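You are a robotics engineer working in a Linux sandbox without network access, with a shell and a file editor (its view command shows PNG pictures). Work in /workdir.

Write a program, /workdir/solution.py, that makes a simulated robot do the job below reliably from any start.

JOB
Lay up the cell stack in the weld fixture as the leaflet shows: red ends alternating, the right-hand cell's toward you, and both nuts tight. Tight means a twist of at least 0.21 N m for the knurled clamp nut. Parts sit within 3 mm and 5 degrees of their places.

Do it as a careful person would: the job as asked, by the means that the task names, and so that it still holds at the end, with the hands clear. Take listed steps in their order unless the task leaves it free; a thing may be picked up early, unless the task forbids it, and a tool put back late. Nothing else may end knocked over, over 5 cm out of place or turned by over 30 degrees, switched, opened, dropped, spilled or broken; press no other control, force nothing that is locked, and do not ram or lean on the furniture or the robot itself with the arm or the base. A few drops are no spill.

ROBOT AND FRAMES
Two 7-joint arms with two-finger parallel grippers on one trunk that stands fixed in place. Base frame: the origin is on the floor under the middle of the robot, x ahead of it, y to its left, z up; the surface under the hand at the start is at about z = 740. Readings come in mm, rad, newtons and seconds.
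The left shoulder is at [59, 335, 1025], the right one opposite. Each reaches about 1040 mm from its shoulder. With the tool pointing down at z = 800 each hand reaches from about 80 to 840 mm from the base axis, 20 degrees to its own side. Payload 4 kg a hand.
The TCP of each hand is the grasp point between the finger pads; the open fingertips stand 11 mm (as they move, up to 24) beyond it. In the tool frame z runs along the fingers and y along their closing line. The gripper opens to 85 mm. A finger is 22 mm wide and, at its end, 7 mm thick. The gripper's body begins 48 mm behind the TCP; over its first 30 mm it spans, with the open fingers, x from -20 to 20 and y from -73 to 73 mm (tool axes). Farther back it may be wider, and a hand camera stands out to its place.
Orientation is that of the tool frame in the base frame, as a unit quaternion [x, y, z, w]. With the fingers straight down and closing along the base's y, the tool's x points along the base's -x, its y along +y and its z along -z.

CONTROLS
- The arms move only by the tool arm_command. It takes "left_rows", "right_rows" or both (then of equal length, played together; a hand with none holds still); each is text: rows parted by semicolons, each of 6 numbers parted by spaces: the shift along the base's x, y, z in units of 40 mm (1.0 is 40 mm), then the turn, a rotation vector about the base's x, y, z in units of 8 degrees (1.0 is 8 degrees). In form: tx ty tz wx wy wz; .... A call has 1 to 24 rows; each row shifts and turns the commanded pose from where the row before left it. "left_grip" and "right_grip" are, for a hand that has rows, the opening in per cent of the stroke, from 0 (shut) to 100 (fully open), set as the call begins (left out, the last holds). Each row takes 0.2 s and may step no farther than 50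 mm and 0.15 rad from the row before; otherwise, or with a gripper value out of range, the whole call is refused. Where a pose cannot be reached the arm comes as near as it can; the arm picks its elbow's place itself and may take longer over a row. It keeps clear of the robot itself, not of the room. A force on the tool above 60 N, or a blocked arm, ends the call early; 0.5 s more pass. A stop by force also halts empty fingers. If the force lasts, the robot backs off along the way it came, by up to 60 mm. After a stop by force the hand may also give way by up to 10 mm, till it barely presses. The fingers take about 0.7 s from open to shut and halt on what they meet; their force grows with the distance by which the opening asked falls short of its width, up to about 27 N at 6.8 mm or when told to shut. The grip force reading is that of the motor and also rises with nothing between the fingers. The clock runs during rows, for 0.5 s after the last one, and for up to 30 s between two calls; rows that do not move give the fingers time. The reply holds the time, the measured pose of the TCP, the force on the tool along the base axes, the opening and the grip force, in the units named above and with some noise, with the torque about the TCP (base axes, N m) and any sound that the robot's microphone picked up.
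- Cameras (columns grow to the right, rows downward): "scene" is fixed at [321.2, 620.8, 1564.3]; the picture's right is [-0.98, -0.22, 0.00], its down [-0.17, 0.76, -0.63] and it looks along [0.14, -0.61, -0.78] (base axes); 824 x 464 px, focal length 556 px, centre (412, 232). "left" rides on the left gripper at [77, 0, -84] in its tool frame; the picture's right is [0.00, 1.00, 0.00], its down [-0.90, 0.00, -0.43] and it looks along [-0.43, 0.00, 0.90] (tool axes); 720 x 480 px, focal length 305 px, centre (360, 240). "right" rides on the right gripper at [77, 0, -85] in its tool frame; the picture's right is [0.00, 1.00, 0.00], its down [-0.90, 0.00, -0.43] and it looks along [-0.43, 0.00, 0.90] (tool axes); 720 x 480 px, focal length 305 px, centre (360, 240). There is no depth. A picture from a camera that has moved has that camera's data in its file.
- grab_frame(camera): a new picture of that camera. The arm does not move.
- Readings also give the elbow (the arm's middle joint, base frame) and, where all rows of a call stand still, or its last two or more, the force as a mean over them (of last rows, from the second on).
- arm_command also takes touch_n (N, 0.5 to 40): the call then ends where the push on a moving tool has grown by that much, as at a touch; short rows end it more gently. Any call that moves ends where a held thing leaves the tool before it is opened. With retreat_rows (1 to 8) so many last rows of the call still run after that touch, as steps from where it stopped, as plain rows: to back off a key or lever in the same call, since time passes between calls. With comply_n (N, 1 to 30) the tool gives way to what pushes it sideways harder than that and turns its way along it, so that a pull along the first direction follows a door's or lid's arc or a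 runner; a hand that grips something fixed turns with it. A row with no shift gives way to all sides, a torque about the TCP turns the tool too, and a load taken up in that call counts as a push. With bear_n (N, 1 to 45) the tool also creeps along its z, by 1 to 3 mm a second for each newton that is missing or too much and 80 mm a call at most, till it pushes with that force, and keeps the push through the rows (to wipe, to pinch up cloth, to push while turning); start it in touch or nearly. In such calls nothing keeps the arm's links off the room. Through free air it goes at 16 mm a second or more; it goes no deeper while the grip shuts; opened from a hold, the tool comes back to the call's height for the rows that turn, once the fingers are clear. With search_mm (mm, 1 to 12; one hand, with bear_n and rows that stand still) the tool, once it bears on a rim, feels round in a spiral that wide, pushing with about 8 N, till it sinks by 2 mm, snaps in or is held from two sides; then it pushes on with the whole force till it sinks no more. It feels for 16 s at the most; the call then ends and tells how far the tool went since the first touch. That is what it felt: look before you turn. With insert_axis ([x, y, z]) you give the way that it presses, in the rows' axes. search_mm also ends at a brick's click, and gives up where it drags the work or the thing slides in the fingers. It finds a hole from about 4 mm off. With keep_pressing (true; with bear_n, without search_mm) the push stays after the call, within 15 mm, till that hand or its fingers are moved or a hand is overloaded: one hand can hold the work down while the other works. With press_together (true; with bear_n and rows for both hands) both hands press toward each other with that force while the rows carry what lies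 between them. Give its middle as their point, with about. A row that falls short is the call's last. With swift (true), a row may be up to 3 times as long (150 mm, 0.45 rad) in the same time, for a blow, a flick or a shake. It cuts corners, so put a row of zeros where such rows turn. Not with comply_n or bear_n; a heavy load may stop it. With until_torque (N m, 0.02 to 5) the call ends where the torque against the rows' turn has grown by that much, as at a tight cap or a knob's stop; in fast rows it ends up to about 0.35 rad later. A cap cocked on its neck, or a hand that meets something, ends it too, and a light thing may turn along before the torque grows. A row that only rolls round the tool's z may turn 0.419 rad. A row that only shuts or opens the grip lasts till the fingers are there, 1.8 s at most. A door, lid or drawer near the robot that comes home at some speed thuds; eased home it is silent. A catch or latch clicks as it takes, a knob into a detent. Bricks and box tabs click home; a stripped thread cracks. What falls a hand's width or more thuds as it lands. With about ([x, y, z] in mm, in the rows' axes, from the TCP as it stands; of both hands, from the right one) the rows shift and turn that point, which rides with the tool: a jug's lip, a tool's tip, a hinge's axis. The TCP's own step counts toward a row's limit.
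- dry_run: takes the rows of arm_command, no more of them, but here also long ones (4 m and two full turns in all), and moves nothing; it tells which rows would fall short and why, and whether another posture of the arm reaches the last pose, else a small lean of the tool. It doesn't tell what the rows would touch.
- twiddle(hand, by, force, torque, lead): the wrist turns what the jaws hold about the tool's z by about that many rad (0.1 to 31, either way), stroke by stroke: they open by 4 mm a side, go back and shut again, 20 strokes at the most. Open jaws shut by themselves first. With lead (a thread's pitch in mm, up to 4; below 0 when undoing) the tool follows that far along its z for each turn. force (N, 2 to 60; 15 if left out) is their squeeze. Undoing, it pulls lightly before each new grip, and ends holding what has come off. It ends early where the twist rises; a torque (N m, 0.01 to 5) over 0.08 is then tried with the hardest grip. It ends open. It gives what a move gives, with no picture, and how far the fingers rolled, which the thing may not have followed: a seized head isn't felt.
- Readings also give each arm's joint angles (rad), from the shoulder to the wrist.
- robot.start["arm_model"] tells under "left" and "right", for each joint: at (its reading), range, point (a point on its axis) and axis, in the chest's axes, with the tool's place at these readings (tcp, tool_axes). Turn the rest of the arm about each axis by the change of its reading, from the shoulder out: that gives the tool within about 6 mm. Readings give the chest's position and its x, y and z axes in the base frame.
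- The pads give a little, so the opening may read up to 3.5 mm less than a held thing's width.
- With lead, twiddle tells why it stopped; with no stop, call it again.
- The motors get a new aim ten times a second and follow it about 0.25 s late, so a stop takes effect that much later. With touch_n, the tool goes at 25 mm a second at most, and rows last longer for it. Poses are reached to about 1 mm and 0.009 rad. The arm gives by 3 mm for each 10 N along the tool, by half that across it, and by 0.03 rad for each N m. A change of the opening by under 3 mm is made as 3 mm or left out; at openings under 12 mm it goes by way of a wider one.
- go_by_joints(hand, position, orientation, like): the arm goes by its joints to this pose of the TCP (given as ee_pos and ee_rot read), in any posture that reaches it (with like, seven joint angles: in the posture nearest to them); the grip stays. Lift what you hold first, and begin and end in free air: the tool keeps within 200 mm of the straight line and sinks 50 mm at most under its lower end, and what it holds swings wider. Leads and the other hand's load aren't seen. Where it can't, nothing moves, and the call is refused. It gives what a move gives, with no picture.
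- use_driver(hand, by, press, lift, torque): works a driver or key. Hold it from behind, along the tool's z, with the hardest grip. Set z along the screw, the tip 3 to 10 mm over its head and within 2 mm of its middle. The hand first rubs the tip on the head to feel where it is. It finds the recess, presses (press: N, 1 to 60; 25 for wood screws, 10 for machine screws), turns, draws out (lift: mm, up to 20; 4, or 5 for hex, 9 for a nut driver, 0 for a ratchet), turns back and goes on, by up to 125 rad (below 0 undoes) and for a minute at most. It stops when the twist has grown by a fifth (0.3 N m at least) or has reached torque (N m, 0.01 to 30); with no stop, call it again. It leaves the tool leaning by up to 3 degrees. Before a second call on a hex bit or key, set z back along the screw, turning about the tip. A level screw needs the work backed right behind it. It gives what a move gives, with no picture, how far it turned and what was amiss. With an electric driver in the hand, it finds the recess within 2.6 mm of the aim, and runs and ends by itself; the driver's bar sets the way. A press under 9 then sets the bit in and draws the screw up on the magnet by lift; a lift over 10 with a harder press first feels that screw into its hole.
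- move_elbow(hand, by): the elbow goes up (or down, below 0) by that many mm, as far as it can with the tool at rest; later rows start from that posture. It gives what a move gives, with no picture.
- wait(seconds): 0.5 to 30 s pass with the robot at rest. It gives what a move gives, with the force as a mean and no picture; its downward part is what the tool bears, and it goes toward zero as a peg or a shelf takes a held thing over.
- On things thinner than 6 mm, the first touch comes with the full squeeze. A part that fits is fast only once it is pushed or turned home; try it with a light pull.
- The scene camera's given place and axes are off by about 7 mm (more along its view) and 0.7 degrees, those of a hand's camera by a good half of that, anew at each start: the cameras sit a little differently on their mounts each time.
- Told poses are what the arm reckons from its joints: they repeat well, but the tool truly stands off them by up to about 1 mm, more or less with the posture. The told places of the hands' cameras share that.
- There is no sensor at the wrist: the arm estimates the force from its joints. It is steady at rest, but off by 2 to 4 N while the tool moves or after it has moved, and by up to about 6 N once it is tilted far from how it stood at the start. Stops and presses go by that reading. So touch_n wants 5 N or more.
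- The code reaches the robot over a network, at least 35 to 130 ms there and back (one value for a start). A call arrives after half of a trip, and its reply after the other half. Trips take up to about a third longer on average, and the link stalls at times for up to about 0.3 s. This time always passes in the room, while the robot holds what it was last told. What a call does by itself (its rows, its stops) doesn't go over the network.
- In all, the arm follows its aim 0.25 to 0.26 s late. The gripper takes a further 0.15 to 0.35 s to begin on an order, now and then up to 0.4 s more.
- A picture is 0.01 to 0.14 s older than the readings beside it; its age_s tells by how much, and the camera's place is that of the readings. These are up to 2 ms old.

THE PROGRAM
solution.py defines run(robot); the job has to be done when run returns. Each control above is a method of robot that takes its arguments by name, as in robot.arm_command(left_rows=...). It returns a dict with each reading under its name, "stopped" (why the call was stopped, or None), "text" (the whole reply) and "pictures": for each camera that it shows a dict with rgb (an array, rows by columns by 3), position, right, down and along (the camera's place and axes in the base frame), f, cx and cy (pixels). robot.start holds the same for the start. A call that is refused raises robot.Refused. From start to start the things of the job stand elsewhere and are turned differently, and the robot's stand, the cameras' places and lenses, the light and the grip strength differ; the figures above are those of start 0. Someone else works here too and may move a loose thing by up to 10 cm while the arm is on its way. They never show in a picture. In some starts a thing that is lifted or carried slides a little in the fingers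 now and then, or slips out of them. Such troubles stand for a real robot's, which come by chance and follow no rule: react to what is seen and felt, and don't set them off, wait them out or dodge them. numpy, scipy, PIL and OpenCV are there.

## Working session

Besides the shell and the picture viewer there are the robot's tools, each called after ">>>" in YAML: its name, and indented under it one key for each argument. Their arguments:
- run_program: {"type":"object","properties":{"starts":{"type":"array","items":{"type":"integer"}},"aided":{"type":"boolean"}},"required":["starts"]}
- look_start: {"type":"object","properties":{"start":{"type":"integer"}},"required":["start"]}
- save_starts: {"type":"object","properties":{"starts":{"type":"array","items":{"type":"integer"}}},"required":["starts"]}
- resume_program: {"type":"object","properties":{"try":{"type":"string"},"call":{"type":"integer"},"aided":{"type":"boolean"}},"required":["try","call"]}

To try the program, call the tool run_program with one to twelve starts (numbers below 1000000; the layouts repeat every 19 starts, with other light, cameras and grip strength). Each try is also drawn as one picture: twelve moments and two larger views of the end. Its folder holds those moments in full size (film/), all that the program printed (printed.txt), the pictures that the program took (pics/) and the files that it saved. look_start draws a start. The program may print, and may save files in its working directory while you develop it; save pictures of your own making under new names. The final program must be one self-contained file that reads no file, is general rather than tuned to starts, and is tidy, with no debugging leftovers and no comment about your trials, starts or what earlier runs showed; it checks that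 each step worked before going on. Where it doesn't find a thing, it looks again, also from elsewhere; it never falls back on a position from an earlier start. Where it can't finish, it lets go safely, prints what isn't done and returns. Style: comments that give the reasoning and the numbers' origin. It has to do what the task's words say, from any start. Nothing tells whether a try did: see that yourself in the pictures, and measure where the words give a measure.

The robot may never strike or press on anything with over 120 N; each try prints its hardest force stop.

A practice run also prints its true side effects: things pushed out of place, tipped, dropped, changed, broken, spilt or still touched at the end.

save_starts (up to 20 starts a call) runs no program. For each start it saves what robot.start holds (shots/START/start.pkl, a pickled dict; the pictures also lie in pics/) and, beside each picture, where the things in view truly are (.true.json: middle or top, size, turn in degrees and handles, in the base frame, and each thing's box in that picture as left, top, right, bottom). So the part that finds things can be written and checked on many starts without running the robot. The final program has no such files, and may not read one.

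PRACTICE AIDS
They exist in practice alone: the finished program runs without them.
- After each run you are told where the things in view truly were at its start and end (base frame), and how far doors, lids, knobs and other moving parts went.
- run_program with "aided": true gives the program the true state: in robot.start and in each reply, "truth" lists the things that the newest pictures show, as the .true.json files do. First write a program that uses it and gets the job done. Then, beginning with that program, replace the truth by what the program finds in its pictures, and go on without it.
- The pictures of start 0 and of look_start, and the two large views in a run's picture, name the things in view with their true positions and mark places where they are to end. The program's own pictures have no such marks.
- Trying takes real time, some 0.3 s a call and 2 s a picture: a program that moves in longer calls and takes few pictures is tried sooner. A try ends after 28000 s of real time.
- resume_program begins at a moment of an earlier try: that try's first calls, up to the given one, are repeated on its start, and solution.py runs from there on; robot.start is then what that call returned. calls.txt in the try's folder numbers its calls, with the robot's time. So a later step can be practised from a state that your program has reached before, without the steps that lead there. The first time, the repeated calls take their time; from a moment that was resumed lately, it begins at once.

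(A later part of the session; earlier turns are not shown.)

View /workdir/v/m.png

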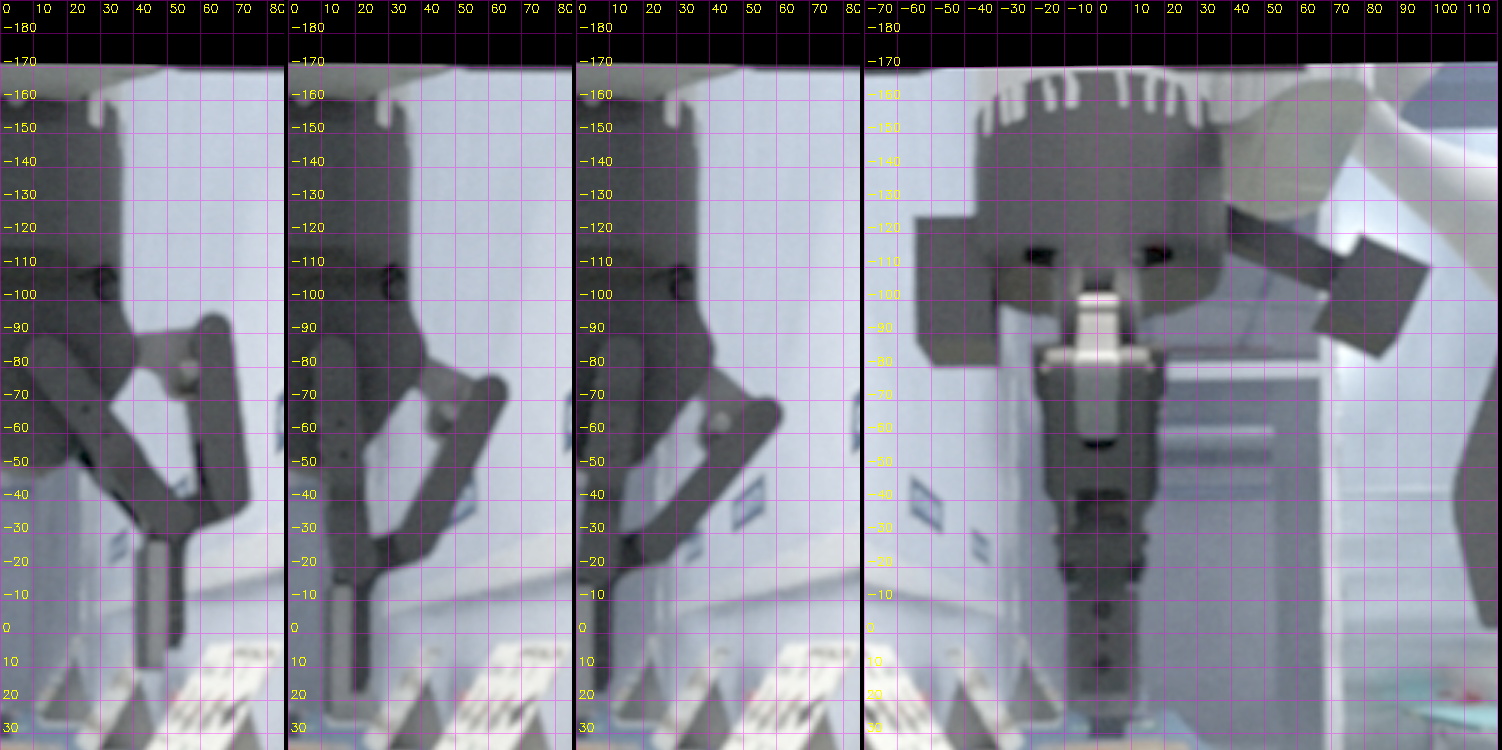

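View /workdir/v/m2.png

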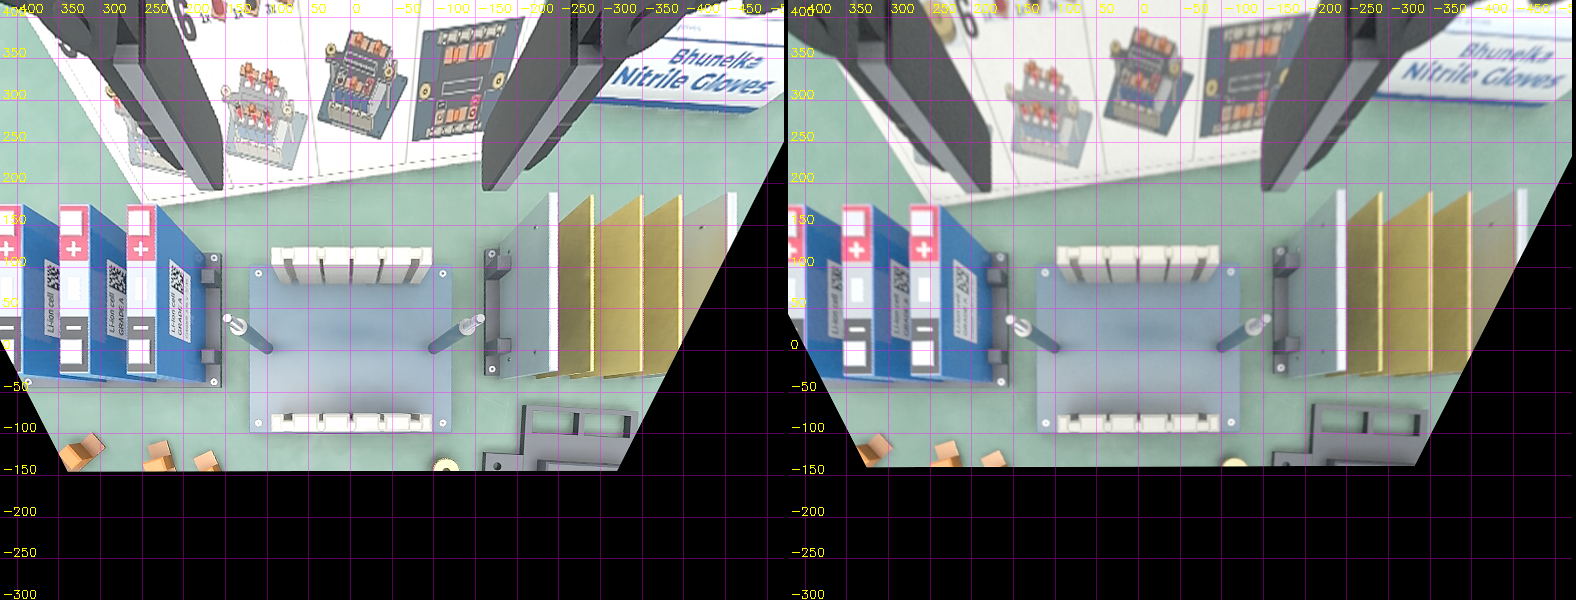

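```bash
cd /workdir && ls -la . dev runs v | head -120
```

```text
.:
total 40
drwxr-xr-x  8 agent agent 4096 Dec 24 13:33 .
drwxr-xr-x 22 root  root  4096 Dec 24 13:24 ..
drwxr-xr-x  2 agent agent 4096 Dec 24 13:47 dev
drwxr-xr-x  2 agent agent 4096 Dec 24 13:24 pics
drwxr-xr-x  6 agent agent 4096 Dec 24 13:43 runs
drwxr-xr-x 21 agent agent 4096 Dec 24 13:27 shots
-rw-r--r--  1 agent agent 3120 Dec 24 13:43 solution.py
drwxr-xr-x  3 agent agent 4096 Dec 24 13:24 start0
drwxr-xr-x  2 agent agent 4096 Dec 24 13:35 v

dev:
total 92
drwxr-xr-x 2 agent agent 4096 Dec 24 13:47 .
drwxr-xr-x 8 agent agent 4096 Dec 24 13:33 ..
-rw-r--r-- 1 agent agent 1325 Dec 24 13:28 base.py
-rw-r--r-- 1 agent agent 4381 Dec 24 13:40 dims.py
-rw-r--r-- 1 agent agent  732 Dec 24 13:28 e1.py
-rw-r--r-- 1 agent agent 2858 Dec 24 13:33 e2.py
-rw-r--r-- 1 agent agent 1795 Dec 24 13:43 e3.py
-rw-r--r-- 1 agent agent  506 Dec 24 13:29 mont.py
-rw-r--r-- 1 agent agent 1529 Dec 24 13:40 p10_core.py
-rw-r--r-- 1 agent agent 8407 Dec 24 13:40 p20_shape.py
-rw-r--r-- 1 agent agent  351 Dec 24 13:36 t1.py
-rw-r--r-- 1 agent agent 2002 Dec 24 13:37 t2.py
-rw-r--r-- 1 agent agent  585 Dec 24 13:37 t3.py
-rw-r--r-- 1 agent agent 3272 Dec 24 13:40 t4.py
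-rw-r--r-- 1 agent agent 1108 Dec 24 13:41 t5.py
-rw-r--r-- 1 agent agent 2525 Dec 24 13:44 t6.py
-rw-r--r-- 1 agent agent  348 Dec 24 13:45 t7.py
-rw-r--r-- 1 agent agent 1250 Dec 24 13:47 t8.py
-rw-r--r-- 1 agent agent 2119 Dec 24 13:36 v0.py
-rw-r--r-- 1 agent agent  638 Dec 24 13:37 v1.py

runs:
total 24
drwxr-xr-x 6 agent agent 4096 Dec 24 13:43 .
drwxr-xr-x 8 agent agent 4096 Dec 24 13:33 ..
drwxr-xr-x 3 agent agent 4096 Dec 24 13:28 002_start9
drwxr-xr-x 4 agent agent 4096 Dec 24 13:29 003_start0
drwxr-xr-x 4 agent agent 4096 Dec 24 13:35 004_start1
drwxr-xr-x 4 agent agent 4096 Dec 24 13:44 005_start11

v:
total 31868
drwxr-xr-x 2 agent agent    4096 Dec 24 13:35 .
drwxr-xr-x 8 agent agent    4096 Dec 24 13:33 ..
-rw-r--r-- 1 agent agent  447618 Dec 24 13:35 d0.png
-rw-r--r-- 1 agent agent  422114 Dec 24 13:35 d1.png
-rw-r--r-- 1 agent agent  450727 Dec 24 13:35 d10.png
-rw-r--r-- 1 agent agent  428873 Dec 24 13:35 d11.png
-rw-r--r-- 1 agent agent  393947 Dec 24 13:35 d12.png
-rw-r--r-- 1 agent agent  422289 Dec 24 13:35 d13.png
-rw-r--r-- 1 agent agent  408017 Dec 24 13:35 d14.png
-rw-r--r-- 1 agent agent  351342 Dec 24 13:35 d15.png
-rw-r--r-- 1 agent agent  394280 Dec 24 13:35 d16.png
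-rw-r--r-- 1 agent agent  359401 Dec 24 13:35 d17.png
-rw-r--r-- 1 agent agent  347609 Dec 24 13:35 d18.png
-rw-r--r-- 1 agent agent  367678 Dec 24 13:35 d19.png
-rw-r--r-- 1 agent agent  454693 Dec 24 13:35 d2.png
-rw-r--r-- 1 agent agent  384175 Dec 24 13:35 d20.png
-rw-r--r-- 1 agent agent  404115 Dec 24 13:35 d21.png
-rw-r--r-- 1 agent agent  347067 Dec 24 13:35 d22.png
-rw-r--r-- 1 agent agent  393285 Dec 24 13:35 d23.png
-rw-r--r-- 1 agent agent  341224 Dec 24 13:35 d24.png
-rw-r--r-- 1 agent agent  401898 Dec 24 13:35 d25.png
-rw-r--r-- 1 agent agent  362887 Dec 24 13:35 d26.png
-rw-r--r-- 1 agent agent  456007 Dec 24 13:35 d27.png
-rw-r--r-- 1 agent agent  458020 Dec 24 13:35 d28.png
-rw-r--r-- 1 agent agent  446092 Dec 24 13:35 d29.png
-rw-r--r-- 1 agent agent  455815 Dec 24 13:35 d3.png
-rw-r--r-- 1 agent agent  451628 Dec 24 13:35 d30.png
-rw-r--r-- 1 agent agent  439657 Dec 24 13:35 d31.png
-rw-r--r-- 1 agent agent  415741 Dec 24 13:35 d32.png
-rw-r--r-- 1 agent agent  435036 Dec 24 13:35 d33.png
-rw-r--r-- 1 agent agent  429724 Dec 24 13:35 d34.png
-rw-r--r-- 1 agent agent  420071 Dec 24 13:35 d35.png
-rw-r--r-- 1 agent agent  391095 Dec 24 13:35 d36.png
-rw-r--r-- 1 agent agent  407734 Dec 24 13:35 d37.png
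-rw-r--r-- 1 agent agent  405057 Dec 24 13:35 d38.png
-rw-r--r-- 1 agent agent  461704 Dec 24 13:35 d39.png
-rw-r--r-- 1 agent agent  478453 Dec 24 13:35 d4.png
-rw-r--r-- 1 agent agent  458698 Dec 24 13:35 d40.png
-rw-r--r-- 1 agent agent  461971 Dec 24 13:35 d41.png
-rw-r--r-- 1 agent agent  466218 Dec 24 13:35 d42.png
-rw-r--r-- 1 agent agent  460150 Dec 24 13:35 d43.png
-rw-r--r-- 1 agent agent  427452 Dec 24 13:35 d5.png
-rw-r--r-- 1 agent agent  413506 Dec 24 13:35 d6.png
-rw-r--r-- 1 agent agent  441115 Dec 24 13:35 d7.png
-rw-r--r-- 1 agent agent  397880 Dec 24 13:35 d8.png
-rw-r--r-- 1 agent agent  395553 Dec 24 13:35 d9.png
-rw-r--r-- 1 agent agent   10580 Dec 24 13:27 layouts.txt
-rw-r--r-- 1 agent agent 1316969 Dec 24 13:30 leaf.png
-rw-r--r-- 1 agent agent 1296369 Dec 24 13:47 m.png
-rw-r--r-- 1 agent agent 1069699 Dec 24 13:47 m2.png
-rw-r--r-- 1 agent agent 3191960 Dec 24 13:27 scenes_a.png
-rw-r--r-- 1 agent agent 3439061 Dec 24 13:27 scenes_b.png
-rw-r--r-- 1 agent agent 3841553 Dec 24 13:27 scenes_c.png
```

```bash
cd /workdir && cat dev/p10_core.py dev/p20_shape.py
```

```text
import itertools
import math

import cv2
import numpy as np
from scipy.spatial.transform import Rotation

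X, Y, Z = np.eye(3)


# ---------------------------------------------------------------- poses (4 x 4, mm)

def pose(at=(0, 0, 0), yaw=0.0, pitch=0.0, roll=0.0):
    """A pose from a place and angles in degrees about z, then the new y, then the new x."""
    T = np.eye(4)
    T[:3, :3] = Rotation.from_euler('ZYX', [yaw, pitch, roll], degrees=True).as_matrix()
    T[:3, 3] = at
    return T


def nudge(six):
    """A small pose from a shift (mm) and a rotation vector (degrees)."""
    T = np.eye(4)
    T[:3, :3] = cv2.Rodrigues(np.radians(np.array(six[3:6], float)))[0]
    T[:3, 3] = six[:3]
    return T


def inv(T):
    out = np.eye(4)
    out[:3, :3] = T[:3, :3].T
    out[:3, 3] = -T[:3, :3].T @ T[:3, 3]
    return out


def carry(T, points):
    return np.asarray(points, float) @ T[:3, :3].T + T[:3, 3]


def shifted(T, by):
    """The pose moved along the base axes."""
    out = T.copy()
    out[:3, 3] += by
    return out


def turn_of(T):
    """The rotation vector of a pose, in degrees."""
    return Rotation.from_matrix(T[:3, :3]).as_rotvec(degrees=True)


def yaw_of(T):
    return math.degrees(math.atan2(-T[0, 1], T[1, 1]))


def tilt_of(T):
    return math.degrees(math.acos(np.clip(T[2, 2], -1, 1)))


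def wrap(angle, period=360.0):
    return (angle + period / 2) % period - period / 2


def norm(v):
    return float(np.linalg.norm(v))


def unit(v):
    return np.asarray(v, float) / norm(v)


# ---------------------------------------------------------------- shapes and edge fitting

class Shape:
    """The edges of a thing that show in pictures, and the solids that hide things behind it."""

    def __init__(self, step=3.0):
        self.step = step
        self.rows = np.zeros((0, 4, 3))     # point, tangent, normals of the two faces
        self.boxes = []                     # (low corner, high corner)
        self.rods = []                      # upright: (x, y, radius, z0, z1, outline shows)

    def _add(self, points, tangents, face_a, face_b):
        parts = np.broadcast_arrays(points, tangents, face_a, face_b)
        self.rows = np.concatenate([self.rows, np.stack(parts, 1)])

    def edge(self, a, b, face_a, face_b):
        a, b = np.array(a, float), np.array(b, float)
        count = max(3, round(norm(b - a) / self.step))
        along = (np.arange(count)[:, None] + 1) / (count + 1)
        self._add(a + along * (b - a), unit(b - a), face_a, face_b)

    def frame(self, x, y, z, half_x, half_y):
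        """The outline of a level rectangle that is seen from above."""
        for s in (-1, 1):
            self.edge((x - half_x, y + s * half_y, z), (x + half_x, y + s * half_y, z), Z, Z)
            self.edge((x + s * half_x, y - half_y, z), (x + s * half_x, y + half_y, z), Z, Z)

    def ring(self, x, y, z, radius):
        a = np.linspace(0, 2 * np.pi, max(12, round(6.3 * radius / self.step)), endpoint=False)
        out = np.stack([np.cos(a), np.sin(a), 0 * a], 1)
        self._add(np.array([x, y, z]) + radius * out, np.cross(Z, out), Z, Z)

    def solid(self, low, high):
        self.boxes.append((np.minimum(low, high).astype(float), np.maximum(low, high).astype(float)))

    def block(self, low, high):
        """A solid box with its twelve edges."""
        self.solid(low, high)
        ends, axes = np.array(self.boxes[-1]), np.eye(3)
        for i, j, k in ((0, 1, 2), (1, 2, 0), (2, 0, 1)):
            for sj, sk in itertools.product((0, 1), repeat=2):
                a, b = ends.copy()
                a[j] = b[j] = ends[sj, j]
                a[k] = b[k] = ends[sk, k]
                self.edge(a, b, axes[j] * (2 * sj - 1), axes[k] * (2 * sk - 1))

    def rod(self, x, y, radius, z0, z1, outline=True):
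        self.rods.append((x, y, radius, z0, z1, outline))

    def facing(self, eye):
        """Points and tangents of the edges that face an eye, all in the shape's own frame."""
        points, tangents, face_a, face_b = self.rows.transpose(1, 0, 2)
        to_eye = eye - points
        keep = ((to_eye * face_a).sum(1) > 0) | ((to_eye * face_b).sum(1) > 0)
        points, tangents = [points[keep]], [tangents[keep]]
        for x, y, radius, z0, z1, outline in self.rods:
            far = math.hypot(eye[0] - x, eye[1] - y)
            if outline and far > 2 * radius:
                z = np.arange(z0 + 2, z1 - 1, self.step)
                for side in (-1, 1):
                    a = math.atan2(eye[1] - y, eye[0] - x) + side * math.acos(radius / far)
                    points.append(np.c_[x + radius * math.cos(a) + 0 * z, y + radius * math.sin(a) + 0 * z, z])
                    tangents.append(np.tile(Z, (len(z), 1)))
        return np.concatenate(points), np.concatenate(tangents)

    def hides(self, eye, points, grow):
        """Which points lie behind the solids (grown by so many mm), seen from the eye."""
        ray = points - eye
        ray = np.where(np.abs(ray) < 1e-9, 1e-9, ray)
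        end = 1 - (1.0 + 2 * max(grow, 0)) / np.linalg.norm(ray, axis=1)
        hidden = np.zeros(len(points), bool)
        for low, high in self.boxes:
            a, b = (low - grow - eye) / ray, (high + grow - eye) / ray
            hidden |= np.maximum(np.minimum(a, b).max(1), 0) < np.minimum(np.maximum(a, b).min(1), end)
        for x, y, radius, z0, z1, _ in self.rods:
            off, flat = eye[:2] - (x, y), (ray[:, :2] ** 2).sum(1)
            mid = -(ray[:, :2] @ off) / flat
            half = np.sqrt(np.maximum(mid ** 2 - (off @ off - (radius + grow) ** 2) / flat, 0))
            a, b = (z0 - grow - eye[2]) / ray[:, 2], (z1 + grow - eye[2]) / ray[:, 2]
            hidden |= (np.maximum(np.maximum(mid - half, np.minimum(a, b)), 0)
                       < np.minimum(np.minimum(mid + half, np.maximum(a, b)), end))
        return hidden


class Edges:
    """The edges in one picture that may belong to a shape: the three strongest steps of
    colour on a short line across each of its visible edge points."""

    def __init__(self, view, shape, T, reach, others=()):
        eye = view.camera[:3, 3]
        local_eye = carry(inv(T), eye)
        points, tangents = shape.facing(local_eye)
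        world = carry(T, points)
        keep = view.shows(world, 3) & ~shape.hides(local_eye, points, -0.3)
        for other, where in others:
            back = inv(where)
            keep[keep] = ~other.hides(carry(back, eye), carry(back, world[keep]), 0.8)
        world, self.points = world[keep], points[keep]
        start = view.project(world)
        along = view.project(world + 0.5 * tangents[keep] @ T[:3, :3].T) - start
        along /= np.maximum(np.linalg.norm(along, axis=1, keepdims=True), 1e-9)
        self.normals = along[:, ::-1] * (1, -1)
        self.found = self.strength = np.zeros((0, 3))
        if not len(start):
            return
        # Half-pixel steps across the edge, averaged over 3 px along it against the grain.
        across = np.arange(-reach - 1.5, reach + 1.6, 0.5)
        line = start[:, None] + across[:, None] * self.normals[:, None]
        profile = sum(view.sample(line + s * along[:, None]) for s in (-1.2, 0, 1.2)) / 3
        slope = np.linalg.norm(profile[:, 2:] - profile[:, :-2], axis=2)
        left, mid, right = slope[:, :-2], slope[:, 1:-1], slope[:, 2:]
        peaks = np.where((mid >= left) & (mid > right), mid, 0)
        place = across[2:-2] + 0.25 * (left - right) / np.minimum(left - 2 * mid + right, -1e-6)
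        best = np.argsort(-peaks, axis=1)[:, :3]
        peaks = np.take_along_axis(peaks, best, 1)
        # A sharpened picture rings beside each edge, so weak steps next to strong ones count little.
        self.strength = peaks ** 2 / (peaks ** 2 + 8 ** 2 + (0.4 * peaks[:, :1]) ** 2)
        self.found = np.take_along_axis(place, best, 1) + (start * self.normals).sum(1)[:, None]

    def across(self, view, T):
        return (view.project(carry(T, self.points)) * self.normals).sum(1)


def fit(scene, spread, reaches, start=None):
    """Finds the numbers x for which scene(x), a list of (view, shape, pose, what may hide it),
    lies on the pictures' edges. spread tells how far each number may be from 0, and reaches how
    many pixels are searched in each round. Gives x and, for each entry, how well each of its
    visible edge points is met (0 to 1)."""
    spread = np.array(spread, float)
    x = np.zeros(len(spread)) if start is None else np.array(start, float)
    for reach in reaches:
        edges = [Edges(view, shape, T, reach, others) for view, shape, T, others in scene(x)]

        def across(numbers):
            return np.concatenate([e.across(view, T) for e, (view, _, T, _) in zip(edges, scene(numbers))])

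        found = np.concatenate([e.found for e in edges])
        strength = np.concatenate([e.strength for e in edges])
        base = across(x)
        slopes = np.stack([(across(x + d) - base) / 0.01 for d in 0.01 * np.eye(len(x))], 1)
        step = np.zeros(len(x))
        # Each point is drawn to the steps near it; "near" narrows as the fit closes in.
        for width in np.geomspace(0.6 * reach, max(0.6, 0.2 * reach), 8):
            miss = found - (base + slopes @ step)[:, None]
            like = strength * np.exp(-0.5 * (miss / width) ** 2)
            share = like / (like.sum(1, keepdims=True) + 0.15)
            # Neighbouring points share their errors, so each counts as good to 1.5 px only.
            weight, pull = share.sum(1) / 1.5 ** 2, (share * miss).sum(1) / 1.5 ** 2
            step += np.linalg.solve(slopes.T @ (slopes * weight[:, None]) + np.diag(spread ** -2),
                                    slopes.T @ pull - (x + step) / spread ** 2)
        x = x + step
    miss = found - across(x)[:, None]
    met = (strength * np.exp(-0.5 * (miss / 0.8) ** 2)).max(1, initial=0)
    return x, np.split(met, np.cumsum([len(e.points) for e in edges])[:-1])
```

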